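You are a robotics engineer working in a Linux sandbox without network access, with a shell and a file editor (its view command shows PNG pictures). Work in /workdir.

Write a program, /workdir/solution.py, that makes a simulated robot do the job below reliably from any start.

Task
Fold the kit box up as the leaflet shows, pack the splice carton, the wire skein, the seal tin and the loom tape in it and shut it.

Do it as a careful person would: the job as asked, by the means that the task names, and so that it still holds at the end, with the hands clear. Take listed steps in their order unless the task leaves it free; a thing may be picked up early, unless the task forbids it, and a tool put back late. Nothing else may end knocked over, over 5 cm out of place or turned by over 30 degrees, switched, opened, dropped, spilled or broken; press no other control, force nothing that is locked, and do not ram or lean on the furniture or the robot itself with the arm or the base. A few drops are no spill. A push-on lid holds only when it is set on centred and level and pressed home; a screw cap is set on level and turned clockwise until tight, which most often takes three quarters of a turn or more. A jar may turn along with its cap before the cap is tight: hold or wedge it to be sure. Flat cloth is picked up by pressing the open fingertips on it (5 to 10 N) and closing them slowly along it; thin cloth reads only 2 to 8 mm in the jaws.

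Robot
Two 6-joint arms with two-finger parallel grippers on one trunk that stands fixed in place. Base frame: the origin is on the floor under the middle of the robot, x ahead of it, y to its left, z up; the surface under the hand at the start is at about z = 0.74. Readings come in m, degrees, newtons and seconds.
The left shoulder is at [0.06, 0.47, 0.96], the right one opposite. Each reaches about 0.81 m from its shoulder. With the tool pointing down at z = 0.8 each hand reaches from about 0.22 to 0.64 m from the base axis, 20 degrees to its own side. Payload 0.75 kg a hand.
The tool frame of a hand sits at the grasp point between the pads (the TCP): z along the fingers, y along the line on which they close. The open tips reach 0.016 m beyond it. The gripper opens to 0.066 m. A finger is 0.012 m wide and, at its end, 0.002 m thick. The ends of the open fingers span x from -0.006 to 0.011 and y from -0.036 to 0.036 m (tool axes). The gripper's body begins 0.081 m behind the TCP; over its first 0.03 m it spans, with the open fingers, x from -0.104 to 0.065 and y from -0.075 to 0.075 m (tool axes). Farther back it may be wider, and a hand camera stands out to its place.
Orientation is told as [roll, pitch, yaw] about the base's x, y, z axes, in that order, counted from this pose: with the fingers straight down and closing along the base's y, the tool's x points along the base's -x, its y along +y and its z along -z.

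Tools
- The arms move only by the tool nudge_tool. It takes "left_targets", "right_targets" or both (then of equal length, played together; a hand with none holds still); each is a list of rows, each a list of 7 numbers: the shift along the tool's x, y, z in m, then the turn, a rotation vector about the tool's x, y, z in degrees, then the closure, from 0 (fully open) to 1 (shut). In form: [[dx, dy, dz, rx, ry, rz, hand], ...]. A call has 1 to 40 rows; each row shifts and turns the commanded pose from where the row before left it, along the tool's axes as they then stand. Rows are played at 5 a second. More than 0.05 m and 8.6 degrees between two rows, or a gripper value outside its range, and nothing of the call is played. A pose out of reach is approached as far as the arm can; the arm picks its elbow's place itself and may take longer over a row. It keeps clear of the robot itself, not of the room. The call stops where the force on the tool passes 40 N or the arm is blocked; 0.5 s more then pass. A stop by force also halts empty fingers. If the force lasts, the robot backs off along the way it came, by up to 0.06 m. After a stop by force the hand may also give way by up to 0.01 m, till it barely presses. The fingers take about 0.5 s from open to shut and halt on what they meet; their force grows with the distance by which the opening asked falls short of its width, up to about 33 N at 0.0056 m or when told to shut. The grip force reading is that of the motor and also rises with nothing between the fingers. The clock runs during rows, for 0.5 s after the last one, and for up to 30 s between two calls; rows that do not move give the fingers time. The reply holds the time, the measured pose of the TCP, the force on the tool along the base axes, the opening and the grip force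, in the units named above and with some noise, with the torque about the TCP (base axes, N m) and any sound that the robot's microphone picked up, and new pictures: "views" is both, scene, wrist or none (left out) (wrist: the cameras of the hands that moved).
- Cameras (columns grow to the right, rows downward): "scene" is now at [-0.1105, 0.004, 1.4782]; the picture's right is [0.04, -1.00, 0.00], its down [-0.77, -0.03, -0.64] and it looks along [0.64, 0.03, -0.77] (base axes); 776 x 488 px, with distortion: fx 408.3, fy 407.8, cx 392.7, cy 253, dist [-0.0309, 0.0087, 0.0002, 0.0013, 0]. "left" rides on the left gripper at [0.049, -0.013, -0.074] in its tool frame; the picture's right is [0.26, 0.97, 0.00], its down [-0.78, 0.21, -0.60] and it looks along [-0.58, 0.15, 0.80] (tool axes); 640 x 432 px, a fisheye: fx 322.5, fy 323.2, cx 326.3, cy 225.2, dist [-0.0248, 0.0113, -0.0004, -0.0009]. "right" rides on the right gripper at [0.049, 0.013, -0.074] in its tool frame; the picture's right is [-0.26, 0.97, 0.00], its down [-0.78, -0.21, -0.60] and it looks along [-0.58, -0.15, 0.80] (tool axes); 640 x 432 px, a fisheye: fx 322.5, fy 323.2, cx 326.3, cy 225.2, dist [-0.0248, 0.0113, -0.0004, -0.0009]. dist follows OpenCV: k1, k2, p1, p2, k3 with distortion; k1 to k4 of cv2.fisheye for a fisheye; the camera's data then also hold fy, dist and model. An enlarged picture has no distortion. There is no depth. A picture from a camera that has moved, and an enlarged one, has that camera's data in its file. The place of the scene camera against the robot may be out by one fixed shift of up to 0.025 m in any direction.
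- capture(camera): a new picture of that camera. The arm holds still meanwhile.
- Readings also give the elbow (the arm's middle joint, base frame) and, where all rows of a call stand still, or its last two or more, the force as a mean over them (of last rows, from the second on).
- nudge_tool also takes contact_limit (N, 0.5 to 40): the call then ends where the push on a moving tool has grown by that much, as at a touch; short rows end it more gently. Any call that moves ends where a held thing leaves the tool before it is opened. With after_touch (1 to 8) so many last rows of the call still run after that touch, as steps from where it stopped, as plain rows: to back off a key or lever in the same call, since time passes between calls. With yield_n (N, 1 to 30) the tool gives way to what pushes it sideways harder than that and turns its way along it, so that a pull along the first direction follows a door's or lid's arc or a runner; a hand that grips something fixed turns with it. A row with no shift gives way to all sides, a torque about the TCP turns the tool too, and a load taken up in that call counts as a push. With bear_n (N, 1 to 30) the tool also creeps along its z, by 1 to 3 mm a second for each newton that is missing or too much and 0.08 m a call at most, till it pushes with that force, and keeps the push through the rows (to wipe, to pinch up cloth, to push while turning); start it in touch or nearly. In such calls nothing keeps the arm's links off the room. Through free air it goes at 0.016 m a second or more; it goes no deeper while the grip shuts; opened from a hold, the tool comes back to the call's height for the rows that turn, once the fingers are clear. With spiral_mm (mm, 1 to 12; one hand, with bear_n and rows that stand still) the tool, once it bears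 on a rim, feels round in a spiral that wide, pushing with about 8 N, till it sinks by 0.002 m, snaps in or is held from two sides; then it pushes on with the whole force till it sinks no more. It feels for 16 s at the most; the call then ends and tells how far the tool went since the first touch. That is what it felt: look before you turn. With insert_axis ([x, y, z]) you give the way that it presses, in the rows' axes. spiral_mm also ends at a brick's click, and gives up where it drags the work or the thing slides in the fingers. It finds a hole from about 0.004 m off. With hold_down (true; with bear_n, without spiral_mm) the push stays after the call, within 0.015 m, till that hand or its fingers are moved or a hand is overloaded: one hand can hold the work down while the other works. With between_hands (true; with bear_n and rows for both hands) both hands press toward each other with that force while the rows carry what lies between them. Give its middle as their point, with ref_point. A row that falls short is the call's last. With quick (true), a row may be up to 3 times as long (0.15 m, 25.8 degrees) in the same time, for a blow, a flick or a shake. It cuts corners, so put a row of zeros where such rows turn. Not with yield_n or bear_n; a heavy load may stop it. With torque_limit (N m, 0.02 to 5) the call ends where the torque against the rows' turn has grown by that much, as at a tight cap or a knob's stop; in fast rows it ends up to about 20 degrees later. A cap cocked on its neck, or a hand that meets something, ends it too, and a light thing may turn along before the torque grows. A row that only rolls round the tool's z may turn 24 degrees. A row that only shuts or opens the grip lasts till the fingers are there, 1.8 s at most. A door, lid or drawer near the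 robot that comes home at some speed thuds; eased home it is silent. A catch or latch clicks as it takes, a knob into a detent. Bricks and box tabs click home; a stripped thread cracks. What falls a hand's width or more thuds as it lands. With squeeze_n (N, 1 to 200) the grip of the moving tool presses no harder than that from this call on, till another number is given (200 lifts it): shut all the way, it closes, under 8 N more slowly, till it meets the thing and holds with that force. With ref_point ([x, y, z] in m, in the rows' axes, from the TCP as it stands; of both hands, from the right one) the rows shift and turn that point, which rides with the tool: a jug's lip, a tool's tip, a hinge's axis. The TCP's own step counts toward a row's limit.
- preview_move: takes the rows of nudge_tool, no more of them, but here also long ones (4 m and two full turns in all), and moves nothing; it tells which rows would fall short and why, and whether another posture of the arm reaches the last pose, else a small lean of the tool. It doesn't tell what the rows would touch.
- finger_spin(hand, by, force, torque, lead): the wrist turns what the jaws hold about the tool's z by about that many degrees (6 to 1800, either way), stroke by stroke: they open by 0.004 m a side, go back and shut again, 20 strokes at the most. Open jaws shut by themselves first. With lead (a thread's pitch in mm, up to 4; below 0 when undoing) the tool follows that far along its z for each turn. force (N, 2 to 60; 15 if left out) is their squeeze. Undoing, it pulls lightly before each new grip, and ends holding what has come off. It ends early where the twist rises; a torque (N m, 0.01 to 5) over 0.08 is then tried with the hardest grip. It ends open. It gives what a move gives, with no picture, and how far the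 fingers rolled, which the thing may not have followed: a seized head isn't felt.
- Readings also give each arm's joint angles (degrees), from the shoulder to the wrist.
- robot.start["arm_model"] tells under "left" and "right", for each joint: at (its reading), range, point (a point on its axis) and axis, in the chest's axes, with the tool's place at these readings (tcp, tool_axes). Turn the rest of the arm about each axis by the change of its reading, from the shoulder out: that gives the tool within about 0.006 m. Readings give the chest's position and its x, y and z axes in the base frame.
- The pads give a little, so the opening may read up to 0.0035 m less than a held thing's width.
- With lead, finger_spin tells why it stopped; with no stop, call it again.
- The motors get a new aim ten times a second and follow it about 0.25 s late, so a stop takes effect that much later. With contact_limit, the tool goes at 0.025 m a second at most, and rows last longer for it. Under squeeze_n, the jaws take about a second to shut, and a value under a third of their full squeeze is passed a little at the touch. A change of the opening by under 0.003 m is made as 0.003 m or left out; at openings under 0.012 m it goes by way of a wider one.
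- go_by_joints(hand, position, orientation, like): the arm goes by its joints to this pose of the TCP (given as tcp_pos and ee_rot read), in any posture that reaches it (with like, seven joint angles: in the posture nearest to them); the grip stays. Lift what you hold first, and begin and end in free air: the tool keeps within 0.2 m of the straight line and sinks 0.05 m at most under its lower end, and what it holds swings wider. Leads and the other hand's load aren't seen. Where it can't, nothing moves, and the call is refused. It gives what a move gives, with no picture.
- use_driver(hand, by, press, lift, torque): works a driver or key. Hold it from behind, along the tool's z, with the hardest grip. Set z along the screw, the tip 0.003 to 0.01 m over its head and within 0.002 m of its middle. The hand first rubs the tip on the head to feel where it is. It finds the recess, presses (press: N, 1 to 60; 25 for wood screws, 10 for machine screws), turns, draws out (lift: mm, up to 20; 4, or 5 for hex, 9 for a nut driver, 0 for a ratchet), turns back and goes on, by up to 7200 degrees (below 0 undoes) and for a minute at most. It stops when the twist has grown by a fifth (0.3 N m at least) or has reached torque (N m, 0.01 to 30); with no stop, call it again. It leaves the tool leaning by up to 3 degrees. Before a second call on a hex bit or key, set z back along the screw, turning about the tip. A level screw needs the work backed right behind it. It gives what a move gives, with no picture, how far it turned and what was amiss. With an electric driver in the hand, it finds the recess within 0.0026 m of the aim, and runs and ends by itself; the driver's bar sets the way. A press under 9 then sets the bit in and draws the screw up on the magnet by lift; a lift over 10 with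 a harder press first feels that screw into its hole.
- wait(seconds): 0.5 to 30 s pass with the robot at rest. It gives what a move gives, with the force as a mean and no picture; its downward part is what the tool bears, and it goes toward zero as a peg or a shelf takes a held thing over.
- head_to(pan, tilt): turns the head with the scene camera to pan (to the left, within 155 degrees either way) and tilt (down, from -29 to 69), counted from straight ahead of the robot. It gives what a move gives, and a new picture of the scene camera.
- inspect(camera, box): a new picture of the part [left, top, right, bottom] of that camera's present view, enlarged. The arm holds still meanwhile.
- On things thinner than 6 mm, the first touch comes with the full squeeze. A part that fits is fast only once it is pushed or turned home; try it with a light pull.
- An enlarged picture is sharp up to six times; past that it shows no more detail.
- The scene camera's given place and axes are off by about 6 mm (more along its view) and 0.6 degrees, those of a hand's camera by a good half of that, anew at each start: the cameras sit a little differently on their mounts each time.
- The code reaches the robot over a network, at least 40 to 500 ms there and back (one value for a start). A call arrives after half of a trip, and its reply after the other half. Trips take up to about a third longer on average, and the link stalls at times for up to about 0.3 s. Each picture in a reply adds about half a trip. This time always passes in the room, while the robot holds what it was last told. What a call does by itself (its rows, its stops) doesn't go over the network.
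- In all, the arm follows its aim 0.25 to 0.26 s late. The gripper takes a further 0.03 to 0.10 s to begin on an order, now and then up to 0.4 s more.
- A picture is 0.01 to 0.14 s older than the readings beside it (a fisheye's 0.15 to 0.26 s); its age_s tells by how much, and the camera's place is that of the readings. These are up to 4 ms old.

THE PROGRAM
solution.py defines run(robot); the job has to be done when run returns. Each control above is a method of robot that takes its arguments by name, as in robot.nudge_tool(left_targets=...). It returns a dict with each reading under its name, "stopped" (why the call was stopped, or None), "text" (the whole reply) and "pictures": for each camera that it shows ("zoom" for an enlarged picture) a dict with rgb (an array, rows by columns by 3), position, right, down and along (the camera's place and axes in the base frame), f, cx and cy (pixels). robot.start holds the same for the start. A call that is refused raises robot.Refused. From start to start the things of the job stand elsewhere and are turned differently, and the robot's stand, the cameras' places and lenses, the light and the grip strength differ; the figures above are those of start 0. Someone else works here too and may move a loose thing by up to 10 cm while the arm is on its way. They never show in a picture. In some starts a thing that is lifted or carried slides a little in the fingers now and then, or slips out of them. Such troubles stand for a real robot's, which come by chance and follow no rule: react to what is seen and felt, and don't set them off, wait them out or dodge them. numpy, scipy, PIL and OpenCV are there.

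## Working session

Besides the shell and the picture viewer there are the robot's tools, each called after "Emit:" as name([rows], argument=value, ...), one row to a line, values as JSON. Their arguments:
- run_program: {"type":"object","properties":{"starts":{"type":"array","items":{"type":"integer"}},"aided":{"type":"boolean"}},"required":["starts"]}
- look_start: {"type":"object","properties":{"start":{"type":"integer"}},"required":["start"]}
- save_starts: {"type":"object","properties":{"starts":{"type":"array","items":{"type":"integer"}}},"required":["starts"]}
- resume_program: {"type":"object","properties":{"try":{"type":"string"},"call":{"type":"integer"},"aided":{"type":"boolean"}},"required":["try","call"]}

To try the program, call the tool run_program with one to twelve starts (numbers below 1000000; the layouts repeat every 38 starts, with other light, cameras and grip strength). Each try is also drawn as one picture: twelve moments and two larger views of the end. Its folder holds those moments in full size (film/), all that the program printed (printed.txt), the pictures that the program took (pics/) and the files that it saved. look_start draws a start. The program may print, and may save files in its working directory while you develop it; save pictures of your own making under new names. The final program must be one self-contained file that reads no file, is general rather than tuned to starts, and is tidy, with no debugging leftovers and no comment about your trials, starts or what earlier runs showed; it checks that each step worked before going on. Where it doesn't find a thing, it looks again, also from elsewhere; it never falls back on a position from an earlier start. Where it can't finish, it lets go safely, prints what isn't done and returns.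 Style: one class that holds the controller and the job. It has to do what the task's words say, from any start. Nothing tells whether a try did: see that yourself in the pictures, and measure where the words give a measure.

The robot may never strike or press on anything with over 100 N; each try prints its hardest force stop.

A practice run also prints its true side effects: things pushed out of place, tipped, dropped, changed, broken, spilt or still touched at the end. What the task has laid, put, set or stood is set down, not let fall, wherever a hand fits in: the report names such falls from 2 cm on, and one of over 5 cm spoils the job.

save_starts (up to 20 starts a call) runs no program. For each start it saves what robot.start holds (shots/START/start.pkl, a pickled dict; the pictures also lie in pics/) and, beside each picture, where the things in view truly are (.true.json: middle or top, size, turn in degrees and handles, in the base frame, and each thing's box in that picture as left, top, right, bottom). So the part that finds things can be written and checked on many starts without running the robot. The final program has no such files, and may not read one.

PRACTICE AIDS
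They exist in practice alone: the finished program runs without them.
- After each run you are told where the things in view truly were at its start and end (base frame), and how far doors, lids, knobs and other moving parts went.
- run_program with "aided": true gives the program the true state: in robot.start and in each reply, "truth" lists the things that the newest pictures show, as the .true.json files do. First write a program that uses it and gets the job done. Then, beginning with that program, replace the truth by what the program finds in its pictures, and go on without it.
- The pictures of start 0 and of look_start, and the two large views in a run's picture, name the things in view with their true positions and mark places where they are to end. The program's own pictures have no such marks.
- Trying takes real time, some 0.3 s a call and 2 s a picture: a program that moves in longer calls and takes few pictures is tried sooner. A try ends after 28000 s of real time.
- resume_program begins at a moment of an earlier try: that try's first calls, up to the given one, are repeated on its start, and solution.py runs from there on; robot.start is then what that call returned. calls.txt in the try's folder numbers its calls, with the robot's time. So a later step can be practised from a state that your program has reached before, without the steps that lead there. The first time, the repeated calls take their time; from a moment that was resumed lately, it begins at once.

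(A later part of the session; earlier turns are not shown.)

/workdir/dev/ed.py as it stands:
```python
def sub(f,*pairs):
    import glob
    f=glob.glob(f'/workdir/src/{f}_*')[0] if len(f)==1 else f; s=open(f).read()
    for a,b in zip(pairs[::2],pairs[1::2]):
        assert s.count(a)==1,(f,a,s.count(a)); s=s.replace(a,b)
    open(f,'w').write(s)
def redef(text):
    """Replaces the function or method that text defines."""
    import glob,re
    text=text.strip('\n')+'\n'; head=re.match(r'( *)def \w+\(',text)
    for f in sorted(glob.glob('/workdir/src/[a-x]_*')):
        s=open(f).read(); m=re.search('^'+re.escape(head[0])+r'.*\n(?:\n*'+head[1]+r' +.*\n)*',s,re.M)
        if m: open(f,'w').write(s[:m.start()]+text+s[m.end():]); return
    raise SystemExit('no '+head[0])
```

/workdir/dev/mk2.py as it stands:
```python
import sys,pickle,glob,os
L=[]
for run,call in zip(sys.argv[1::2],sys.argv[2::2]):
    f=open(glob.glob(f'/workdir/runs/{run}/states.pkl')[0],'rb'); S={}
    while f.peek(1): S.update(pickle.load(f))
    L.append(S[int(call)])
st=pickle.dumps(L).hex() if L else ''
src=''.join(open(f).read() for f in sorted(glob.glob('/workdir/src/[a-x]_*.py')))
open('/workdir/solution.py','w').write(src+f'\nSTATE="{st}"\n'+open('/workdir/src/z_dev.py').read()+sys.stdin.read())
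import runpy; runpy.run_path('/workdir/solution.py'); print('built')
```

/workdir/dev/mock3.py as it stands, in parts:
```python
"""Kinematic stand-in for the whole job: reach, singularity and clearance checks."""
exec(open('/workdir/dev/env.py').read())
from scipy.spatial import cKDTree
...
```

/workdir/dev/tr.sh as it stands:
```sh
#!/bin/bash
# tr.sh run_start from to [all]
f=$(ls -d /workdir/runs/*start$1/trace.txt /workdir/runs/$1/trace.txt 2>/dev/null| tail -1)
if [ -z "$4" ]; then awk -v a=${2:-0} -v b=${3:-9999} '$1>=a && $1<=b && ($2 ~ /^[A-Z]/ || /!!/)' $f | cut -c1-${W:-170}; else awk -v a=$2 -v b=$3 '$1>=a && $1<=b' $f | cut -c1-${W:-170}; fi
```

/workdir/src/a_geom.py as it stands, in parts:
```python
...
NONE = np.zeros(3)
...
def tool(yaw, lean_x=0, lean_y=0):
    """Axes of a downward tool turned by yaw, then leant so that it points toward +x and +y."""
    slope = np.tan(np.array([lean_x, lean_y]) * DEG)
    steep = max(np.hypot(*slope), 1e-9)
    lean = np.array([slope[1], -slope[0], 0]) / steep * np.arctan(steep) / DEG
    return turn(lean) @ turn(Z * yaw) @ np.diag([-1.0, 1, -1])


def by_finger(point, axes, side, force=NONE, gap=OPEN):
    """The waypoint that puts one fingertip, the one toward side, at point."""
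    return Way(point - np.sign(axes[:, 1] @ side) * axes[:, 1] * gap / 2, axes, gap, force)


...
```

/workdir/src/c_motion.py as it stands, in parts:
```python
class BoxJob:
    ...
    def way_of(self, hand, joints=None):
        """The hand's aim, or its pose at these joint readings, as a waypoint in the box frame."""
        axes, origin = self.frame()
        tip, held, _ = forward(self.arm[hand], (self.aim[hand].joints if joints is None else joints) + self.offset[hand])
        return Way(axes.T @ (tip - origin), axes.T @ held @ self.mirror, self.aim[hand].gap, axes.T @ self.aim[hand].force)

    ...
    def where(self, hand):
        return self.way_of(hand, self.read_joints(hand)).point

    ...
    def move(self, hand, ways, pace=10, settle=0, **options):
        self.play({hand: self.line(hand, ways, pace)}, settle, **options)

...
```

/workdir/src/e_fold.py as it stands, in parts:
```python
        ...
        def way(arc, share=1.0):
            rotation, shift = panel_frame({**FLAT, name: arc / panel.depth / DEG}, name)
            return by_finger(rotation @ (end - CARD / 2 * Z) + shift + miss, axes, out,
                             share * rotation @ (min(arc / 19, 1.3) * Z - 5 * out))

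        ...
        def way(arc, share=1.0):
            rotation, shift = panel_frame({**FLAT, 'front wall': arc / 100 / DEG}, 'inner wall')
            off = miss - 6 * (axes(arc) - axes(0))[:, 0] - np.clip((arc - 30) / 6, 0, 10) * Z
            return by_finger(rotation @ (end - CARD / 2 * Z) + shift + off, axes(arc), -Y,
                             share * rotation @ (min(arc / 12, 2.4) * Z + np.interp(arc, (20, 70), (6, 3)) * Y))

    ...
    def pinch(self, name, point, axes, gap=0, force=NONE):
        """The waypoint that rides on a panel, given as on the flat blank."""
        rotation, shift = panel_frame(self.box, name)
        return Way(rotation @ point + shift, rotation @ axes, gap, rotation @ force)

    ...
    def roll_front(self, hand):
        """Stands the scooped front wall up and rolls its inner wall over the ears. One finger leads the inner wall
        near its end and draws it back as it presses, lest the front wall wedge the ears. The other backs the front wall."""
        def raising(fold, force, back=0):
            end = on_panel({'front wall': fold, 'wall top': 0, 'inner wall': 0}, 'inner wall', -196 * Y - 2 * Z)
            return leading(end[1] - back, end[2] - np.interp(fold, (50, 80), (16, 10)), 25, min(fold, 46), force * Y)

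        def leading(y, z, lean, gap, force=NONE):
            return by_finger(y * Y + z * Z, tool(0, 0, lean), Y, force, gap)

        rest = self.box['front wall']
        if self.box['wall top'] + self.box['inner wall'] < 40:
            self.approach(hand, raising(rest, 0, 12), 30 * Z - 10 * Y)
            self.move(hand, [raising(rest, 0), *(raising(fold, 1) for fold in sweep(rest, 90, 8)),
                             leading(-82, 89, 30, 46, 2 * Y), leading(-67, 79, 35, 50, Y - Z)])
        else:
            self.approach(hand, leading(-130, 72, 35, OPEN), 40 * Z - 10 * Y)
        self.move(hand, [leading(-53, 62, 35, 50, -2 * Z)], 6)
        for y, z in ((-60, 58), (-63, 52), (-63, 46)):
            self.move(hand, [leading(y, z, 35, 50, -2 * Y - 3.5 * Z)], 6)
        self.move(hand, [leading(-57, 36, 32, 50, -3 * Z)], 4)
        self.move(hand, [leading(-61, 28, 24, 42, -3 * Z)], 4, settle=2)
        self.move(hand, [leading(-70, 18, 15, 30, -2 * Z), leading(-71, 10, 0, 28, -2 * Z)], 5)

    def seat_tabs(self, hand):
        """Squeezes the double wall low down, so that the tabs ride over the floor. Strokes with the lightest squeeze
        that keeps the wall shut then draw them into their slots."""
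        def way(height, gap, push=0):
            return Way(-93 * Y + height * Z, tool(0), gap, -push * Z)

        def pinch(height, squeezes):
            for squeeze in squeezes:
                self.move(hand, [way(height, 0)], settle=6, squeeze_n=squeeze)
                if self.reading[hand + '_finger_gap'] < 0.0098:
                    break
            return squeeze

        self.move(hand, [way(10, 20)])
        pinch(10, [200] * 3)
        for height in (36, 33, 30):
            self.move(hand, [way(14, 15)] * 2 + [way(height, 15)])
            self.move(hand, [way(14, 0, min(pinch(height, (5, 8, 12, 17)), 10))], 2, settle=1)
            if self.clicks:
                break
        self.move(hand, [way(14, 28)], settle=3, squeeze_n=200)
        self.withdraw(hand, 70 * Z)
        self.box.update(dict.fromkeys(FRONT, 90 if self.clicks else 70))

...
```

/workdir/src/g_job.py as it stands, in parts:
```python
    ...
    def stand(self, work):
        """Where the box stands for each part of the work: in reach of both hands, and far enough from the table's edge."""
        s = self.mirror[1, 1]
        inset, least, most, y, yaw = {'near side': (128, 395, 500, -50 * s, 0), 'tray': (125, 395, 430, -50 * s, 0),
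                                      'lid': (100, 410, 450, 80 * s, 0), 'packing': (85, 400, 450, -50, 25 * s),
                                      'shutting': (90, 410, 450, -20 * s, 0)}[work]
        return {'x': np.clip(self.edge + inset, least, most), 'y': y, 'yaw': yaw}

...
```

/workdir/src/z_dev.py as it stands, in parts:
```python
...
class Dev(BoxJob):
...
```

```bash
cd /workdir && cat > dev/strokes.py <<'E'
import glob,sys,re
for p in sys.argv[1:]:
  for f in sorted(glob.glob(f'/workdir/runs/{p}_*/trace.txt')):
    out=[];n=0;on=False
    for l in open(f):
        w=l.split()
        if 'DO seat_tabs' in l: on=True; out.append('||'); n=0
        elif on and w[1]=='pinch':
            if int(w[3].split(',')[2])>24: n+=1; g=w[6]
        elif on and w[1]=='seat_ta':
            if n: out.append(f"{n}{g}>{w[6][1:]} ey{w[4].split(',')[1]} F{w[5].split(',')[2]}"+('*' if 'click' in l else '')+';')
            n=0
        else: on=False
    print(f.split('/')[-2].replace('start',''),*out)
E
python3 dev/strokes.py 103 104 105 106
```

```text
103_44
103_46 || 1g8.6>9.2 ey0 F22*;
104_38 || 1g8.7>9.0 ey-1 F16*;
104_40 || 4g8.4>9.0 ey1 F24*;
104_42 || 4g8.8>9.0 ey-1 F19*;
104_44 || 1g8.2>16.1 ey2 F0; 3g9.6>10.0 ey1 F18; 3g8.7>9.2 ey0 F18*;
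104_60 || 1g9.5>9.5 ey1 F8*;
104_63 || 1g8.6>8.9 ey1 F23*;
105_38 || 1g8.7>9.0 ey-1 F16*;
105_39 || 3g8.7>9.0 ey-1 F17*;
105_41 || 4g10.9>8.7 ey-6 F17; 1g8.8>9.0 ey0 F14*;
105_47 || 1g9.6>9.6 ey-1 F4*;
105_48 || 1g9.2>9.2 ey0 F7*;
105_50 || 1g8.8>9.0 ey0 F19*;
105_51 || 3g8.6>9.1 ey-3 F20*;
105_52 || 1g9.2>10.0 ey1 F7; 3g9.6>10.4 ey1 F17; 3g9.2>9.2 ey0 F14*;
106_45 || 4g12.2>8.6 ey-6 F17; 1g9.4>9.4 ey-2 F8; 1g9.1>9.4 ey-2 F8;
106_54 || 1g9.5>11.0 ey3 F6; 1g9.5>10.9 ey3 F7; 2g9.4>10.1 ey3 F10; || 1g9.4>10.0 ey0 F11; 1g9.4>10.1 ey0 F10; 1g9.4>9.8 ey0 F11; || 1g9.4>10.0 ey0 F10; 1g9.0>9.4 ey-1 F4; 1g8.9>9.0 ey0 F13*;
106_56 || 1g8.6>9.0 ey0 F23*;
106_57 || 1g9.0>9.2 ey-2 F7*;
106_58 || 1g9.4>9.4 ey0 F6; 1g9.0>9.0 ey0 F24*;
106_62 || 1g8.4>8.8 ey0 F24*;
106_64 || 3g8.8>9.2 ey1 F17*;
106_65 || 1g9.5>10.1 ey0 F6; 4g8.4>8.8 ey0 F14*;
```

```bash
cd /workdir && cat > /tmp/e.py <<'E'
import sys; sys.path.insert(0,'/workdir/dev')
from ed import *
sub('e',"""        for height in (36, 33, 30):
""","""        for stroke, height in enumerate((36, 33, 36, 33)):
""","min(pinch(height, (5, 8, 12, 17)), 10))]","min(pinch(height, (5, 8, 12, 17)[stroke:]), 10))]",
"""Strokes with the lightest squeeze
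        that keeps the wall shut then draw them into their slots.""","""Downward strokes, each with
        a firmer squeeze than the last, then draw them into their slots.""",
"""        for y, z in ((-60, 58), (-63, 52), (-63, 46)):
            self.move(hand, [leading(y, z, 35, 50, -2 * Y - 3.5 * Z)], 6)
""","""        for y, z in ((-60, 58), (-63, 52), (-63, 46), (-67, 46), (-71, 46), (-75, 46)):
            self.move(hand, [leading(y, z, 35, 50, -2 * Y - 3.5 * Z)], 6)
            if z < 50 and self.where(hand)[2] < self.way_of(hand).point[2] + 4:
                break
        else:
            raise RuntimeError('the front wall wedges the ears')
""")
E
python3 /tmp/e.py; cat > dev/exp.py <<'E'

def run(robot):
    self=j=Dev(robot); hand='right'
    def leading(y, z, lean, gap, force=NONE):
        return by_finger(y * Y + z * Z, tool(0, 0, lean), Y, force, gap)
    if j.robot.n==228:
        for y, z in ((-67, 46), (-71, 46), (-75, 46)):
            self.move(hand, [leading(y, z, 35, 50, -2 * Y - 3.5 * Z)], 6)
            if z < 50 and self.where(hand)[2] < self.way_of(hand).point[2] + 4:
                break
        else: return
        self.move(hand, [leading(-57, 36, 32, 50, -3 * Z)], 4)
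        self.move(hand, [leading(-61, 28, 24, 42, -3 * Z)], 4, settle=2)
        self.move(hand, [leading(-70, 18, 15, 30, -2 * Z), leading(-71, 10, 0, 28, -2 * Z)], 5)
    self.seat_tabs(hand)
E
python3 dev/mk2.py 106_start54 228 106_start54 264 < dev/exp.py
```

```text
built
```

Emit:
resume_program(try="runs/106_start54", call=228, aided=true)

```text
start 54: the program ran to its end; ended at 495 s after 3 calls; force stops 0; side effects: rk box is still touched; rk box inner is still touched; picture: runs/107_start54/film.png
truly, at the start (base frame, m): kit box middle [0.405, -0.056, 0.741], turned -1.0 degrees; splice carton middle [0.364, -0.31, 0.75], turned 3.0 degrees; kit box inside top [0.406, -0.055, 0.743], turned -1.0 degrees; wire skein middle [0.541, 0.412, 0.749], turned 14.0 degrees; seal tin middle [0.589, -0.257, 0.749], turned -57.0 degrees; loom tape middle [0.361, -0.399, 0.749], turned -119.0 degrees; kit box left back ear middle [0.292, 0.066, 0.741], turned to 0.0 degrees (shut 90.0, open 0.0); kit box back wall middle [0.407, 0.065, 0.741], turned to -0.0 degrees (shut 90.0, open 0.0); kit box inner wall middle [0.403, -0.231, 0.741], turned to 0.0 degrees (shut 90.0, open 0.0); kit box wall top middle [0.403, -0.204, 0.741], turned to -0.0 degrees (shut 90.0, open 0.0); kit box left lid wing middle [0.303, 0.185, 0.741], turned to 0.0 degrees (shut 90.0, open 0.0); kit box right front ear middle [0.519, -0.18, 0.741], turned to -0.0 degrees (shut 90.0, open 0.0); kit box lid middle [0.409, 0.18, 0.741], turned to 0.0 degrees (shut 90.0, open 0.0); kit box left side middle [0.29, -0.054, 0.741], turned to 0.0 degrees (shut 90.0, open 0.0); kit box front wall middle [0.404, -0.177, 0.741], turned to -0.0 degrees (shut 90.0,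 open 0.0); kit box right back ear middle [0.523, 0.062, 0.741], turned to 0.0 degrees (shut 90.0, open 0.0)
truly, at the end (base frame, m): kit box middle [0.416, -0.042, 0.741], turned 0.0 degrees; splice carton middle [0.455, -0.404, 0.75], turned -1.0 degrees; kit box inside top [0.416, -0.041, 0.743], turned 0.0 degrees; wire skein middle [0.635, 0.449, 0.749], turned 89.0 degrees; seal tin middle [0.589, -0.394, 0.749], turned -74.0 degrees; loom tape middle [0.361, -0.399, 0.749], turned -119.0 degrees; kit box wall top middle [0.415, -0.144, 0.79], turned to 80.7 degrees (shut 90.0, open 0.0); kit box inner wall middle [0.415, -0.118, 0.794], turned to 13.1 degrees (shut 90.0, open 0.0); kit box front wall middle [0.415, -0.143, 0.765], turned to 79.5 degrees (shut 90.0, open 0.0); kit box back wall middle [0.417, 0.079, 0.742], turned to 0.0 degrees (shut 90.0, open 0.0); kit box right front ear middle [0.481, -0.129, 0.768], turned to 102.7 degrees (shut 90.0, open 0.0); kit box left back ear middle [0.349, 0.051, 0.768], turned to 91.3 degrees (shut 90.0, open 0.0); kit box left front ear middle [0.35, -0.129, 0.768], turned to 102.6 degrees (shut 90.0, open 0.0); kit box right back ear middle [0.483, 0.053, 0.768], turned to 84.8 degrees (shut 90.0, open 0.0); kit box left side middle [0.322, -0.042, 0.766], turned to 84.5 degrees (shut 90.0, open 0.0); kit box right side middle [0.51, -0.043, 0.766], turned to 84.5 degrees (shut 90.0, open 0.0)
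truly, parts that move: kit box left back ear turns from 90 (shut) to 0 (open) degrees: 0 at the start, -12.6 to 161 on the way, 91.3 at the end; kit box back wall turns from 90 (shut) to 0 (open) degrees: -0 at the start, -0 to 0.1 on the way, 0 at the end; kit box inner wall turns from 90 (shut) to 0 (open) degrees: 0 at the start, 0 to 13.9 on the way, 13.1 at the end; kit box wall top turns from 90 (shut) to 0 (open) degrees: -0 at the start, -0.2 to 80.7 on the way, 80.7 at the end; kit box left lid wing turns from 90 (shut) to 0 (open) degrees: 0 at the start, 0 to 0 on the way, 0 at the end; kit box right front ear turns from 90 (shut) to 0 (open) degrees: -0 at the start, -12.4 to 153.1 on the way, 102.7 at the end; kit box lid turns from 90 (shut) to 0 (open) degrees: 0 at the start, 0 to 0 on the way, -0 at the end; kit box left side turns from 90 (shut) to 0 (open) degrees: 0 at the start, 0 to 140 on the way, 84.5 at the end
```

Emit:
resume_program(try="runs/106_start54", call=264, aided=true)

```text
start 54: the program ran to its end; ended at 605 s after 19 calls; force stops 1, the hardest at 50 N; side effects: rk box is still touched; picture: runs/108_start54/film.png
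truly, at the start (base frame, m): kit box middle [0.405, -0.056, 0.741], turned -1.0 degrees; splice carton middle [0.364, -0.31, 0.75], turned 3.0 degrees; kit box inside top [0.406, -0.055, 0.743], turned -1.0 degrees; wire skein middle [0.541, 0.412, 0.749], turned 14.0 degrees; seal tin middle [0.589, -0.257, 0.749], turned -57.0 degrees; loom tape middle [0.361, -0.399, 0.749], turned -119.0 degrees; kit box left back ear middle [0.292, 0.066, 0.741], turned to 0.0 degrees (shut 90.0, open 0.0); kit box back wall middle [0.407, 0.065, 0.741], turned to -0.0 degrees (shut 90.0, open 0.0); kit box inner wall middle [0.403, -0.231, 0.741], turned to 0.0 degrees (shut 90.0, open 0.0); kit box wall top middle [0.403, -0.204, 0.741], turned to -0.0 degrees (shut 90.0, open 0.0); kit box left lid wing middle [0.303, 0.185, 0.741], turned to 0.0 degrees (shut 90.0, open 0.0); kit box right front ear middle [0.519, -0.18, 0.741], turned to -0.0 degrees (shut 90.0, open 0.0); kit box lid middle [0.409, 0.18, 0.741], turned to 0.0 degrees (shut 90.0, open 0.0); kit box left side middle [0.29, -0.054, 0.741], turned to 0.0 degrees (shut 90.0, open 0.0); kit box front wall middle [0.404, -0.177, 0.741], turned to -0.0 degrees (shut 90.0, open 0.0); kit box right back ear middle [0.523, 0.062, 0.741], turned to 0.0 degrees (shut 90.0, open 0.0)
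truly, at the end (base frame, m): kit box middle [0.412, -0.035, 0.741], turned -1.0 degrees; splice carton middle [0.455, -0.404, 0.75], turned -1.0 degrees; kit box inside top [0.412, -0.033, 0.743], turned -1.0 degrees; wire skein middle [0.635, 0.449, 0.749], turned 89.0 degrees; seal tin middle [0.589, -0.394, 0.749], turned -74.0 degrees; loom tape middle [0.361, -0.399, 0.749], turned -119.0 degrees; kit box wall top middle [0.41, -0.129, 0.79], turned to 79.5 degrees (shut 90.0, open 0.0); kit box back wall middle [0.414, 0.086, 0.741], turned to 0.0 degrees (shut 90.0, open 0.0); kit box left back ear middle [0.348, 0.059, 0.766], turned to 91.1 degrees (shut 90.0, open 0.0); kit box inner wall middle [0.41, -0.125, 0.767], turned to 99.5 degrees (shut 90.0, open 0.0); kit box right back ear middle [0.479, 0.06, 0.766], turned to 84.6 degrees (shut 90.0, open 0.0); kit box front wall middle [0.41, -0.132, 0.766], turned to 89.5 degrees (shut 90.0, open 0.0); kit box right front ear middle [0.473, -0.129, 0.766], turned to 89.6 degrees (shut 90.0, open 0.0); kit box left front ear middle [0.348, -0.127, 0.766], turned to 89.6 degrees (shut 90.0, open 0.0); kit box left side middle [0.32, -0.034, 0.766], turned to 88.8 degrees (shut 90.0, open 0.0); kit box right side middle [0.504, -0.037, 0.766], turned to 88.8 degrees (shut 90.0, open 0.0)
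truly, parts that move: kit box left back ear turns from 90 (shut) to 0 (open) degrees: 0 at the start, 0 to 91.3 on the way, 91.1 at the end; kit box back wall turns from 90 (shut) to 0 (open) degrees: -0 at the start, -0 to 0.2 on the way, 0 at the end; kit box inner wall turns from 90 (shut) to 0 (open) degrees: 0 at the start, 0 to 110.6 on the way, 99.5 at the end; kit box wall top turns from 90 (shut) to 0 (open) degrees: -0 at the start, -0 to 97.3 on the way, 79.5 at the end; kit box left lid wing turns from 90 (shut) to 0 (open) degrees: 0 at the start, 0 to 0 on the way, 0 at the end; kit box right front ear turns from 90 (shut) to 0 (open) degrees: -0 at the start, -0 to 116.9 on the way, 89.6 at the end; kit box lid turns from 90 (shut) to 0 (open) degrees: 0 at the start, 0 to 0 on the way, -0 at the end; kit box left side turns from 90 (shut) to 0 (open) degrees: 0 at the start, 0 to 90.1 on the way, 88.8 at the end
```

```bash
cd /workdir; cut -c1-115 runs/107_*/trace.txt runs/108_*/trace.txt
```

```text
229   run r 1,-84,39 e1,4,7 F1,4,8 g51.4 | wT=72 fW=90 ffE=114 nfE=114
230   run r 1,-87,39 e1,4,7 F1,4,9 g51.4 | wT=75 fW=86 ffE=110 nfE=110
231   run r 1,-93,39 e1,3,8 F1,3,8 g51.4 | wT=80 fW=80 ffE=103 nfE=103
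264 DO seat_tabs
265   seat_ta r -1,-85,12 e-1,8,2 F5,7,-3 g23.2 | iW=63
266   pinch r -1,-87,12 e-1,6,2 F1,3,-5 g19.9 | iW=78 wT=86
267   pinch r -1,-87,12 e-1,6,2 F2,4,-4 g19.0 | iW=82 wT=83
268   pinch r -1,-90,12 e-1,3,2 F-1,1,0 g11.9 | iW=105 wT=70 nS=88 fS=88
269   seat_ta r -1,-93,35 e-1,0,-1 F0,1,-4 g14.8 | iW=107
270   pinch r -1,-91,37 e-1,2,1 F2,3,0 g9.8 | 
271   pinch r -1,-91,37 e-1,2,1 F0,2,1 g9.4 | 
272   seat_ta r -1,-91,15 e-1,2,1 F3,4,10 g10.6 | 
273   seat_ta r -1,-94,34 e-1,-1,1 F0,0,-3 g15.4 | 
274   pinch r -2,-91,35 e-2,2,2 F0,2,0 g9.4 | 
275   seat_ta r -2,-91,14 e-2,2,0 F1,4,10 g10.4 | 
276   seat_ta r -2,-94,36 e-2,-1,0 F1,1,-4 g15.6 | 
277   pinch r -3,-91,37 e-3,2,1 F0,3,-1 g9.1 | 
278   seat_ta r -2,-90,16 e-2,3,2 F2,4,15 g10.0 | 
279   seat_ta r -1,-94,32 e-1,-1,-1 F0,2,-4 g15.1 | 
280   pinch r -2,-92,34 e-2,1,1 F2,2,-1 g8.5 | iW=111 X=412
281   seat_ta r 0,-92,18 e0,1,4 F1,2,17 g9.0 !!['heard: click, click'] | iW=101 wT=80
282   seat_ta r 1,-93,14 e1,0,0 F0,1,-1 g27.8 | 
283   withdra r -1,-95,85 e-1,-2,1 F0,0,-2 g27.8 | 
```

```bash
cd /workdir && cat > dev/rolls.py <<'E'
import glob,sys,re
for p in sys.argv[1:]:
  for f in sorted(glob.glob(f'/workdir/runs/{p}_*/trace.txt')):
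    S={};out=[];ey=None
    for l in open(f):
        w=l.split()
        if w[1]!='LOOK': S.update({k:int(v) for k,v in re.findall(r'(\w+)=(-?\d+)',l)})
        g=lambda k:S.get(k,0)
        if 'DO roll_front' in l and not out: out.append(f"S{min(g('nS'),g('fS'))} E{max(g('ffE'),g('nfE'))} |")
        if w[1]=='roll_fr' and len(out)<8: out.append(f"{g('fW')}/{g('wT')}/{g('iW')}/{max(g('ffE'),g('nfE'))}")
        if w[1]=='pinch' and ey is None: ey=w[4].split(',')[1]
    print(f.split('/')[-2].replace('start',''),'ey',ey,*out)
E
python3 dev/rolls.py 104 105 106
```

```text
104_38 ey 0 S81 E88 | 93/32/13/110 93/61/13/110 88/70/13/107 82/87/13/101 82/93/13/101 82/89/21/101 87/58/69/99
104_40 ey 1 S81 E88 | 93/32/13/109 93/58/13/109 86/71/13/103 80/86/13/97 79/92/15/95 83/89/23/98 86/83/52/89
104_42 ey 0 S80 E88 | 91/33/14/95 91/56/19/99 82/72/19/89 82/80/19/89 80/90/19/89 80/80/39/89 85/80/55/89
104_44 ey 0 S76 E87 | 93/27/13/114 93/55/13/114 86/69/13/104 81/81/13/102 78/93/13/99 81/89/21/102 86/58/65/102
104_60 ey 1 S76 E91 | 94/30/13/122 94/56/13/122 89/68/13/108 83/82/13/104 82/92/13/102 84/82/37/93 87/89/45/89
104_63 ey 1 S83 E89 | 91/36/13/96 91/64/13/103 82/78/13/90 82/83/13/90 80/93/13/90 80/83/33/90 86/83/49/90
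105_38 ey -1 S82 E89 | 92/34/13/110 92/61/13/110 87/72/13/103 80/89/13/96 80/92/16/96 83/86/28/96 86/86/47/89
105_39 ey 0 S77 E88 | 94/32/13/120 94/60/15/120 90/68/15/114 84/86/15/106 84/91/15/106 84/91/17/106 90/48/76/105
105_41 ey 1 S78 E87 | 93/30/13/116 93/59/13/116 89/69/13/108 83/83/13/103 81/93/13/100 82/91/18/100 86/61/61/100
105_47 ey -1 S82 E88 | 92/33/13/108 92/57/17/108 86/70/17/99 81/85/17/93 81/90/17/93 81/84/33/93 86/84/49/90
105_48 ey 0 S80 E87 | 93/28/13/109 93/57/13/109 93/63/13/109 89/72/13/106 84/92/13/100 84/92/15/100 87/81/50/89
105_50 ey 2 S78 E88 | 93/28/13/114 93/58/16/117 85/73/16/104 80/85/16/98 78/91/16/96 82/89/22/100 84/65/71/89
105_51 ey 0 S78 E87 | 93/29/13/114 93/58/13/114 89/67/13/107 83/80/13/102 79/93/13/97 82/90/20/100 85/65/57/100
105_52 ey 1 S80 E87 | 93/28/13/108 93/54/17/107 85/67/19/100 79/83/19/94 79/90/19/94 83/87/28/96 86/83/50/90
106_45 ey 1 S78 E87 | 93/26/13/112 93/57/13/112 90/65/13/106 87/75/13/106 84/89/13/102 84/92/15/102 87/69/67/89
106_54 ey 6 S77 E87 | 94/26/13/114 94/55/13/114 94/58/13/114 93/64/13/115 93/69/13/116 93/64/23/117 92/67/20/108
106_56 ey 0 S82 E88 | 92/31/14/107 92/56/14/107 85/70/14/98 78/86/14/91 78/92/14/91 80/80/37/91 84/78/52/91
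106_57 ey -1 S81 E89 | 93/30/13/108 93/58/13/108 89/67/13/106 83/84/13/99 81/93/13/97 84/91/19/97 87/85/46/89
106_58 ey 0 S79 E88 | 91/31/13/102 91/54/21/105 83/70/21/89 83/76/23/89 81/82/26/89 82/81/40/89 86/83/50/89
106_62 ey 0 S80 E88 | 92/32/13/112 92/58/16/112 87/68/16/101 81/84/16/94 81/91/16/94 82/86/30/94 86/86/47/89
106_64 ey 4 S82 E88 | 91/32/13/102 91/57/19/102 83/73/19/89 83/79/19/89 80/88/19/89 81/81/37/90 86/78/58/90
106_65 ey 0 S85 E89 | 91/32/14/93 91/64/14/98 83/78/14/90 83/85/14/90 81/92/14/90 81/82/37/90 85/78/56/90
```

```bash
cd /workdir && cat > dev/exp.py <<'E'

def run(robot):
    self=j=Dev(robot); hand='right'
    def leading(y, z, lean, gap, force=NONE):
        return by_finger(y * Y + z * Z, tool(0, 0, lean), Y, force, gap)
    self.move(hand, [leading(-80, 70, 35, 50, -Z)], 6, settle=3)
    for y, z in ((-68, 58), (-64, 52), (-63, 46)):
        self.move(hand, [leading(y, z, 35, 50, -2 * Y - 3.5 * Z)], 6)
    if self.where(hand)[2] > self.way_of(hand).point[2] + 4.5: return
    self.move(hand, [leading(-57, 36, 32, 50, -3 * Z)], 4)
    self.move(hand, [leading(-61, 28, 24, 42, -3 * Z)], 4, settle=2)
    self.move(hand, [leading(-70, 18, 15, 30, -2 * Z), leading(-71, 10, 0, 28, -2 * Z)], 5)
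    self.seat_tabs(hand)
E
python3 - <<'E'
import sys; sys.path.insert(0,'/workdir/dev')
from ed import *
sub('e',"""        for stroke, height in enumerate((36, 33, 36, 33)):
""","""        for height, squeezes in ((36, (5, 8, 12, 17)), (33, (12, 17)), (36, (17, 17)), (33, (17, 22))):
""","min(pinch(height, (5, 8, 12, 17)[stroke:]), 10))]","min(pinch(height, squeezes), 10))]",
"""Downward strokes, each with
        a firmer squeeze than the last, then draw them into their slots.""","""Downward strokes, first with
        a light squeeze and then with firmer ones, draw them into their slots.""")
E
python3 dev/mk2.py 106_start54 228 < dev/exp.py
```

```text
built
```

Emit:
resume_program(try="runs/106_start54", call=228, aided=true)

```text
start 54: the program ran to its end; ended at 560 s after 33 calls; force stops 0; side effects: rk box is still touched; picture: runs/109_start54/film.png
truly, at the start (base frame, m): kit box middle [0.405, -0.056, 0.741], turned -1.0 degrees; splice carton middle [0.364, -0.31, 0.75], turned 3.0 degrees; kit box inside top [0.406, -0.055, 0.743], turned -1.0 degrees; wire skein middle [0.541, 0.412, 0.749], turned 14.0 degrees; seal tin middle [0.589, -0.257, 0.749], turned -57.0 degrees; loom tape middle [0.361, -0.399, 0.749], turned -119.0 degrees; kit box left back ear middle [0.292, 0.066, 0.741], turned to 0.0 degrees (shut 90.0, open 0.0); kit box back wall middle [0.407, 0.065, 0.741], turned to -0.0 degrees (shut 90.0, open 0.0); kit box inner wall middle [0.403, -0.231, 0.741], turned to 0.0 degrees (shut 90.0, open 0.0); kit box wall top middle [0.403, -0.204, 0.741], turned to -0.0 degrees (shut 90.0, open 0.0); kit box left lid wing middle [0.303, 0.185, 0.741], turned to 0.0 degrees (shut 90.0, open 0.0); kit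 box right front ear middle [0.519, -0.18, 0.741], turned to -0.0 degrees (shut 90.0, open 0.0); kit box lid middle [0.409, 0.18, 0.741], turned to 0.0 degrees (shut 90.0, open 0.0); kit box left side middle [0.29, -0.054, 0.741], turned to 0.0 degrees (shut 90.0, open 0.0); kit box front wall middle [0.404, -0.177, 0.741], turned to -0.0 degrees (shut 90.0, open 0.0); kit box right back ear middle [0.523, 0.062, 0.741], turned to 0.0 degrees (shut 90.0, open 0.0)
truly, at the end (base frame, m): kit box middle [0.413, -0.044, 0.741], turned -1.0 degrees; splice carton middle [0.455, -0.404, 0.75], turned -1.0 degrees; kit box inside top [0.413, -0.042, 0.743], turned -1.0 degrees; wire skein middle [0.635, 0.449, 0.749], turned 89.0 degrees; seal tin middle [0.589, -0.394, 0.749], turned -74.0 degrees; loom tape middle [0.361, -0.399, 0.749], turned -119.0 degrees; kit box wall top middle [0.412, -0.137, 0.79], turned to 79.5 degrees (shut 90.0, open 0.0); kit box back wall middle [0.415, 0.077, 0.741], turned to 0.0 degrees (shut 90.0, open 0.0); kit box left back ear middle [0.349, 0.05, 0.766], turned to 91.2 degrees (shut 90.0, open 0.0); kit box inner wall middle [0.412, -0.133, 0.767], turned to 99.5 degrees (shut 90.0, open 0.0); kit box right back ear middle [0.48, 0.051, 0.766], turned to 84.7 degrees (shut 90.0, open 0.0); kit box front wall middle [0.412, -0.14, 0.766], turned to 89.5 degrees (shut 90.0, open 0.0); kit box right front ear middle [0.474, -0.138, 0.766], turned to 89.6 degrees (shut 90.0, open 0.0); kit box left front ear middle [0.349, -0.136, 0.766], turned to 89.6 degrees (shut 90.0, open 0.0); kit box left side middle [0.321, -0.042, 0.766], turned to 88.8 degrees (shut 90.0, open 0.0); kit box right side middle [0.505, -0.045, 0.766], turned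 to 88.8 degrees (shut 90.0, open 0.0)
truly, parts that move: kit box left back ear turns from 90 (shut) to 0 (open) degrees: 0 at the start, 0 to 91.3 on the way, 91.2 at the end; kit box back wall turns from 90 (shut) to 0 (open) degrees: -0 at the start, -0 to 1.6 on the way, 0 at the end; kit box inner wall turns from 90 (shut) to 0 (open) degrees: 0 at the start, 0 to 108.6 on the way, 99.5 at the end; kit box wall top turns from 90 (shut) to 0 (open) degrees: -0 at the start, -0 to 97.2 on the way, 79.5 at the end; kit box left lid wing turns from 90 (shut) to 0 (open) degrees: 0 at the start, 0 to 0 on the way, 0 at the end; kit box right front ear turns from 90 (shut) to 0 (open) degrees: -0 at the start, -0 to 116.6 on the way, 89.6 at the end; kit box lid turns from 90 (shut) to 0 (open) degrees: 0 at the start, 0 to 0 on the way, 0 at the end; kit box left side turns from 90 (shut) to 0 (open) degrees: 0 at the start, 0 to 91.6 on the way, 88.8 at the end
```

```bash
cd /workdir; cut -c1-115 runs/109_*/trace.txt
```

```text
229   run r 1,-100,54 e1,0,-1 F4,1,0 g49.9 | wT=60 iW=6 fW=78 ffE=87 nfE=87
230   run r 2,-93,43 e2,-5,-1 F-3,-1,7 g50.8 | wT=73 iW=11 fW=83 ffE=93 nfE=93
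231   run r 2,-89,37 e2,-5,0 F-2,1,7 g50.8 | wT=80 fW=86 ffE=98 nfE=98 nS=87 fS=87
232   run r 2,-87,31 e2,-4,0 F-2,0,8 g50.8 | wT=89 fW=89 ffE=100 nfE=100 nS=90 fS=90
233   run r 4,-78,27 e4,0,5 F-2,-3,11 g50.8 | wT=90 fW=91 iW=14 ffE=102 nfE=102
235   run r 4,-78,25 e4,2,5 F1,1,10 g42.1 | wT=83 iW=37 ffE=99 nfE=99
237   run r 1,-84,13 e1,1,3 F-1,-1,5 g26.5 | iW=58 fW=89 wT=97 ffE=90 nfE=90
237 DO seat_tabs
238   seat_ta r 0,-86,13 e0,7,3 F4,5,-1 g22.8 | iW=63
239   pinch r -1,-87,13 e-1,6,3 F3,5,-1 g21.1 | iW=70 wT=91
240   pinch r -1,-87,13 e-1,6,3 F2,3,0 g19.8 | iW=76 wT=87
241   pinch r -1,-88,13 e-1,5,3 F2,5,0 g18.6 | iW=82 wT=84
242   seat_ta r -5,-91,33 e-5,2,-3 F0,1,-6 g16.1 | wT=79 iW=85 X=413 YA=-1
243   pinch r -3,-91,34 e-3,2,-2 F0,2,-5 g16.2 | iW=79 nS=88 fS=88
244   pinch r -3,-92,35 e-3,1,-1 F1,1,-6 g14.2 | iW=82
245   pinch r -3,-92,36 e-3,1,0 F0,2,-6 g12.7 | wT=81 iW=86
246   pinch r -2,-92,36 e-2,1,0 F0,1,-4 g12.2 | iW=87
247   seat_ta r 1,-90,27 e1,3,13 F-4,-4,29 g13.4 !!r 30N | wT=75 iW=92 fW=90 ffE=92 nfE=91
248   seat_ta r -4,-91,29 e-4,2,-4 F1,4,-7 g15.1 | wT=79 iW=88 fW=89 bW=2 ffE=90 nfE=90
249   pinch r -3,-92,33 e-3,1,0 F-2,0,-4 g13.2 | 
250   pinch r -3,-92,34 e-3,1,1 F0,1,-4 g12.6 | 
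251   seat_ta r -1,-90,27 e-1,3,13 F-7,-4,28 g13.2 !!r 29N | wT=74 iW=94 fW=90 bW=0 ffE=91 nfE=91
252   seat_ta r -3,-92,34 e-3,1,-2 F0,2,-4 g15.7 | wT=77 iW=84 fW=88 ffE=90 nfE=90
253   pinch r -3,-93,35 e-3,0,-1 F-1,0,-6 g12.4 | iW=90
254   pinch r -2,-92,36 e-2,1,0 F-2,0,-5 g12.1 | 
255   seat_ta r 1,-91,24 e1,2,10 F-4,-1,25 g13.8 | iW=93
256   seat_ta r -4,-93,30 e-4,0,-3 F0,2,-6 g12.4 | wT=74 iW=97
257   pinch r -4,-93,31 e-4,0,-2 F-1,0,0 g10.9 | wT=71 iW=103
258   pinch r -4,-93,32 e-4,0,-1 F0,1,-1 g8.6 | iW=109 fW=90 bW=2 TI=2
259   seat_ta r -2,-94,18 e-2,-1,4 F-2,-1,19 g8.8 !!['heard: click, click'] | iW=100 wT=80 bW=0 TI=0
260   seat_ta r 2,-94,16 e2,-1,2 F1,1,-2 g27.7 | 
261   withdra r 1,-95,85 e1,-2,1 F0,0,-2 g27.7 | 
```

```bash
cd /workdir && python3 - <<'E'
import sys; sys.path.insert(0,'/workdir/dev')
from ed import *
sub('e',"""        for y, z in ((-60, 58), (-63, 52), (-63, 46), (-67, 46), (-71, 46), (-75, 46)):
            self.move(hand, [leading(y, z, 35, 50, -2 * Y - 3.5 * Z)], 6)
            if z < 50 and self.where(hand)[2] < self.way_of(hand).point[2] + 4:
                break
        else:
""","""        for start in (-60, -68, -72):
            for y, z in ((start, 58), (min(start + 2, -63), 52), (min(start + 4, -63), 46)):
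                self.move(hand, [leading(y, z, 35, 50, -2 * Y - 3.5 * Z)], 6)
            if self.where(hand)[2] < self.way_of(hand).point[2] + 4.5:
                break
            self.move(hand, [leading(-80, 70, 35, 50, -Z)], 6, settle=3)  # ears that prop the wall up spring back
        else:
""","""        def pinch(height, squeezes):
            for squeeze in squeezes:
                self.move(hand, [way(height, 0)], settle=6, squeeze_n=squeeze)
""","""        def pinch(height, squeezes):
            for lift, squeeze in enumerate(squeezes):
                self.move(hand, [way(height, 0, -min(lift, 3))], settle=6, squeeze_n=squeeze)
""","pinch(10, [200] * 3)","pinch(9, [200] * 10)")
s=open('dev/exp.py').read().replace("((-68, 58), (-64, 52), (-63, 46))","((-68, 58), (-66, 52), (-64, 46))"); open('dev/exp.py','w').write(s)
E
python3 dev/mk2.py 106_start54 228 < dev/exp.py
```

```text
built
```

Emit:
resume_program(try="runs/106_start54", call=228, aided=true)

```text
start 54: the program ran to its end; ended at 549 s after 28 calls; force stops 0; side effects: rk box is still touched; picture: runs/110_start54/film.png
truly, at the start (base frame, m): kit box middle [0.405, -0.056, 0.741], turned -1.0 degrees; splice carton middle [0.364, -0.31, 0.75], turned 3.0 degrees; kit box inside top [0.406, -0.055, 0.743], turned -1.0 degrees; wire skein middle [0.541, 0.412, 0.749], turned 14.0 degrees; seal tin middle [0.589, -0.257, 0.749], turned -57.0 degrees; loom tape middle [0.361, -0.399, 0.749], turned -119.0 degrees; kit box left back ear middle [0.292, 0.066, 0.741], turned to 0.0 degrees (shut 90.0, open 0.0); kit box back wall middle [0.407, 0.065, 0.741], turned to -0.0 degrees (shut 90.0, open 0.0); kit box inner wall middle [0.403, -0.231, 0.741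], turned to 0.0 degrees (shut 90.0, open 0.0); kit box wall top middle [0.403, -0.204, 0.741], turned to -0.0 degrees (shut 90.0, open 0.0); kit box left lid wing middle [0.303, 0.185, 0.741], turned to 0.0 degrees (shut 90.0, open 0.0); kit box right front ear middle [0.519, -0.18, 0.741], turned to -0.0 degrees (shut 90.0, open 0.0); kit box lid middle [0.409, 0.18, 0.741], turned to 0.0 degrees (shut 90.0, open 0.0); kit box left side middle [0.29, -0.054, 0.741], turned to 0.0 degrees (shut 90.0, open 0.0); kit box front wall middle [0.404, -0.177, 0.741], turned to -0.0 degrees (shut 90.0, open 0.0); kit box right back ear middle [0.523, 0.062, 0.741], turned to 0.0 degrees (shut 90.0, open 0.0)
truly, at the end (base frame, m): kit box middle [0.416, -0.042, 0.741], turned 0.0 degrees; splice carton middle [0.455, -0.404, 0.75], turned -1.0 degrees; kit box inside top [0.416, -0.04, 0.743], turned 0.0 degrees; wire skein middle [0.635, 0.449, 0.749], turned 89.0 degrees; seal tin middle [0.589, -0.394, 0.749], turned -74.0 degrees; loom tape middle [0.361, -0.399, 0.749], turned -119.0 degrees; kit box wall top middle [0.416, -0.135, 0.79], turned to 79.3 degrees (shut 90.0, open 0.0); kit box back wall middle [0.416, 0.079, 0.741], turned to 0.0 degrees (shut 90.0, open 0.0); kit box left back ear middle [0.351, 0.051, 0.766], turned to 91.3 degrees (shut 90.0, open 0.0); kit box inner wall middle [0.416, -0.131, 0.767], turned to 99.7 degrees (shut 90.0, open 0.0); kit box front wall middle [0.416, -0.139, 0.766], turned to 89.5 degrees (shut 90.0, open 0.0); kit box right back ear middle [0.481, 0.054, 0.766], turned to 84.7 degrees (shut 90.0, open 0.0); kit box right front ear middle [0.479, -0.135, 0.766], turned to 89.6 degrees (shut 90.0, open 0.0); kit box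 left front ear middle [0.353, -0.135, 0.766], turned to 89.6 degrees (shut 90.0, open 0.0); kit box left side middle [0.324, -0.042, 0.766], turned to 88.8 degrees (shut 90.0, open 0.0); kit box right side middle [0.508, -0.042, 0.766], turned to 88.8 degrees (shut 90.0, open 0.0)
truly, parts that move: kit box left back ear turns from 90 (shut) to 0 (open) degrees: 0 at the start, 0 to 91.3 on the way, 91.3 at the end; kit box back wall turns from 90 (shut) to 0 (open) degrees: -0 at the start, -0 to 0.5 on the way, 0 at the end; kit box inner wall turns from 90 (shut) to 0 (open) degrees: 0 at the start, 0 to 110.7 on the way, 99.7 at the end; kit box wall top turns from 90 (shut) to 0 (open) degrees: -0 at the start, -0 to 97.4 on the way, 79.3 at the end; kit box left lid wing turns from 90 (shut) to 0 (open) degrees: 0 at the start, 0 to 0 on the way, 0 at the end; kit box right front ear turns from 90 (shut) to 0 (open) degrees: -0 at the start, -0 to 116.6 on the way, 89.6 at the end; kit box lid turns from 90 (shut) to 0 (open) degrees: 0 at the start, 0 to 0 on the way, 0 at the end; kit box left side turns from 90 (shut) to 0 (open) degrees: 0 at the start, 0 to 91.6 on the way, 88.8 at the end
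```

```bash
cd /workdir; cut -c1-115 runs/110_*/trace.txt
```

```text
229   run r 1,-100,54 e1,0,-1 F4,1,0 g49.9 | wT=60 iW=6 fW=78 ffE=87 nfE=87
230   run r 2,-93,43 e2,-5,-1 F-3,-1,7 g50.8 | wT=73 iW=11 fW=83 ffE=93 nfE=93
231   run r 2,-91,37 e2,-4,0 F-2,1,7 g50.8 | wT=81 fW=85 ffE=96 nfE=96 nS=87 fS=87
232   run r 2,-88,31 e2,-4,-1 F-3,-1,8 g50.8 | wT=91 fW=87 ffE=98 nfE=98 nS=91 fS=91
233   run r 4,-78,27 e4,0,4 F-2,-4,12 g50.6 | wT=92 fW=89 iW=14
235   run r 4,-79,24 e4,2,4 F3,1,7 g42.5 | wT=86 iW=36 ffE=96 nfE=96
237   run r 1,-84,13 e1,1,3 F-1,0,4 g27.1 | iW=57 wT=97 ffE=90 nfE=90
237 DO seat_tabs
238   seat_ta r 0,-86,13 e0,7,3 F5,7,-5 g22.7 | iW=63
239   pinch r 0,-86,13 e0,7,4 F1,3,3 g21.8 | iW=66 wT=94
240   pinch r 0,-86,13 e0,7,4 F0,3,-4 g21.4 | iW=69 wT=92
241   pinch r 0,-87,14 e0,6,5 F-2,-1,-4 g19.7 | iW=77 wT=87
242   pinch r 1,-88,14 e1,5,5 F-2,-1,-5 g18.5 | iW=82 wT=83
243   pinch r 1,-88,14 e1,5,5 F-1,-1,-4 g17.6 | iW=86 wT=81
244   pinch r 3,-91,15 e3,2,6 F0,-1,-5 g9.8 | iW=108 wT=70 nS=88 fS=88 X=417 Y=-41
245   pinch r 4,-91,15 e4,2,6 F-1,0,-5 g8.4 | wT=72
246   seat_ta r -1,-94,36 e-1,-1,0 F-1,0,-2 g15.4 | wT=70
247   pinch r -1,-91,38 e-1,2,2 F1,2,0 g9.1 | 
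248   seat_ta r 0,-91,14 e0,2,0 F2,4,5 g10.3 | 
249   seat_ta r 2,-94,36 e2,-1,3 F2,2,-2 g15.6 | 
250   pinch r 0,-91,37 e0,2,4 F0,2,0 g9.0 | 
251   seat_ta r 0,-91,16 e0,2,2 F3,4,15 g9.8 | 
252   seat_ta r -1,-94,36 e-1,-1,0 F0,0,-1 g14.6 | 
253   pinch r -1,-92,37 e-1,1,1 F1,2,0 g8.5 | iW=111 X=416
254   seat_ta r 0,-92,18 e0,1,4 F1,2,18 g8.9 !!['heard: click, click'] | iW=101 wT=80
255   seat_ta r 2,-93,16 e2,0,2 F1,1,-2 g27.8 | 
256   withdra r 0,-95,85 e0,-2,1 F-1,0,-1 g27.8 | 
```

```bash
cd /workdir && python3 - <<'E'
import sys; sys.path.insert(0,'/workdir/dev')
from ed import *
sub('e',"""        for start in (-60, -68, -72):
            for y, z in ((start, 58), (min(start + 2, -63), 52), (min(start + 4, -63), 46)):
                self.move(hand, [leading(y, z, 35, 50, -2 * Y - 3.5 * Z)], 6)
""","""        for again in range(3):
            for y, z, back in ((-60, 58, 7), (-63, 52, 3), (-63, 46, 1)):
                self.move(hand, [leading(y - again * back, z, 35, 50, -2 * Y - 3.5 * Z)], 6)
""","""        def pinch(height, squeezes):
""",'''        def pinch(height, squeezes):
            """Tries the squeezes, with a growing lift that unloads the tabs. Returns the one that shuts the wall."""
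''')
sub('g',"(128, 395, 500, -50 * s, 0), 'tray': (125, 395, 430","(128, 402, 500, -50 * s, 0), 'tray': (125, 402, 430")
E
W=170 dev/tr.sh 106_start56 126 165 | cut -c1-110; W=130 dev/tr.sh 106_start62 231 236 a; grep -n leaflet dev/mock3.py | cut -c1-200; (python3 dev/mock3.py $(seq 0 18) > /tmp/m1 & python3 dev/mock3.py $(seq 19 37) > /tmp/m2; wait); cat /tmp/m1 /tmp/m2 | sed 's/set [a-z ]* \[[^]]*\];\? \?//g' | grep -v "s ok *$" | cut -c1-130
```

```text
126 LOOK 0.004 X=387(+2) Y=-48(+4) YA=-3(+0) nS=-0(-1) nfE=28(+2)
126 DO lever_side near side near front ear
128   approac r -117,-157,33 e2,-4,12 F-1,-1,2 g39.7 !!["right hand out of reach, approached as far as the arm
129   lever_s r -117,-112,32 e2,0,12 F-1,-1,1 g14.1 !!["right hand out of reach, approached as far as the arm 
134 LOOK 0.005 X=388(+2) Y=-46(+4) YA=-4(+1) nS=25(-0) nfE=26(+0)
134 DO push_over near side
136   approac r -120,-68,21 e0,2,10 F-1,1,1 g56.0 !!["right hand out of reach, approached as far as the arm ca
148 LOOK 0.005 X=388(+3) Y=-46(+4) YA=-4(+1) nS=70(-2) nfE=10(+1)
148 DO push_over near side
162 LOOK 0.007 X=388(+2) Y=-46(+4) YA=-4(+1) nS=84(-2) nfE=-2(+1)
163 STEP turning the back ears in t=401
165 LOOK 0.005 X=388(+2) Y=-47(+4) YA=-4(+1) fS=88(+2) nS=84 ffE=-2(+1) nfE=-3(+0) fbE=-8 nbE=-8
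231 LOOK 0.004 X=407(+1) Y=-49(+8) YA=2(+1) fW=92(+2) wT=90(+11) iW=90(-10)
231 DO press_wall
232   approac r -1,-89,92 e-1,0,0 F-2,-2,1 g49.8 | 
233   approac r -1,-89,64 e-1,1,2 F0,1,0 g49.8 | 
234   press_w r -2,-90,51 e-2,0,-1 F2,1,30 g49.6 !!r 30N | wT=90 iW=90
235   withdra r -2,-90,123 e-2,-1,1 F0,1,-2 g49.8 | 
236   park r 13,-360,240 e-2,0,-2 F2,1,1 g49.8 | 
50:                        low('leaf',(np.interp(W[:,1],GRID[0,:,1],j.leaflet)-W[:,0]+.65*(W[:,2]-740)).min()*.84)
70:    print(s,'e=%d l=%d'%(j.edge,j.leaflet.min()),'%ds'%(r.rows/5+r.calls*.8+j.looks),'ok' if L[0].startswith('The box is') else L[0],'; '.join(f'{k} {v}' if ':' in k else k for k,v in j.W.items()),
0 e=240 l=630 773s ok leave_box:item tin 3
1 e=234 l=627 753s ok leave_box:item tin 3
2 e=237 l=627 789s ok leave_box:item tin 3
3 e=228 l=621 769s ok leave_box:item tin 3
4 e=240 l=630 755s ok leave_box:item tin 3
5 e=216 l=621 791s ok leave_box:item tin 3
6 e=339 l=750 817s ok leave_box:item tin 2
8 e=291 l=660 787s ok raked splice carton; leave_box:item tin 3
9 e=240 l=660 756s ok leave_box:item tin 3
10 e=285 l=738 756s ok raked seal tin; leave_box:item tin 3
11 e=213 l=603 794s ok carry:leaf 2
12 e=243 l=615 757s ok lever_side:leaf 6; leave_box:item tin 3
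13 e=291 l=729 755s ok leave_box:item tin 3
14 e=252 l=633 774s ok leave_box:item tin 3
15 e=240 l=687 764s ok leave_box:item tin 3
16 e=282 l=660 747s ok leave_box:item tin 3
17 e=288 l=717 802s ok rake:sing 12; raked splice carton; leave_box:item tin 3
18 e=234 l=621 772s ok leave_box:item tin 3
19 e=288 l=705 770s ok leave_box:item tin 3
20 e=219 l=600 777s ok carry:leaf 8; leave_box:item tin 3
21 e=222 l=624 761s ok leave_box:item tin 3
22 e=240 l=624 754s ok leave_box:item tin 3
23 e=288 l=630 752s ok leave_box:item tin 3
24 e=237 l=657 756s ok leave_box:item tin 3
25 e=240 l=696 763s ok leave_box:item tin 3
26 e=231 l=645 754s ok leave_box:item tin 3
27 e=243 l=621 770s ok leave_box:item tin 3
28 e=240 l=663 759s ok leave_box:item tin 3
29 e=234 l=723 742s ok leave_box:item tin 3
30 e=207 l=600 758s ok lever_side:leaf -6; leave_box:item tin 3
31 e=288 l=735 807s ok rake:sing 12; raked splice carton; leave_box:item tin 3
32 e=252 l=726 756s ok leave_box:item tin 3
33 e=285 l=627 806s ok raked seal tin; leave_box:item tin 3
34 e=243 l=705 758s ok leave_box:item tin 3
35 e=243 l=606 739s ok lever_side:leaf 4; leave_box:item tin 3
36 e=237 l=660 769s ok leave_box:item tin 3
37 e=243 l=684 786s ok leave_box:item tin 3
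```

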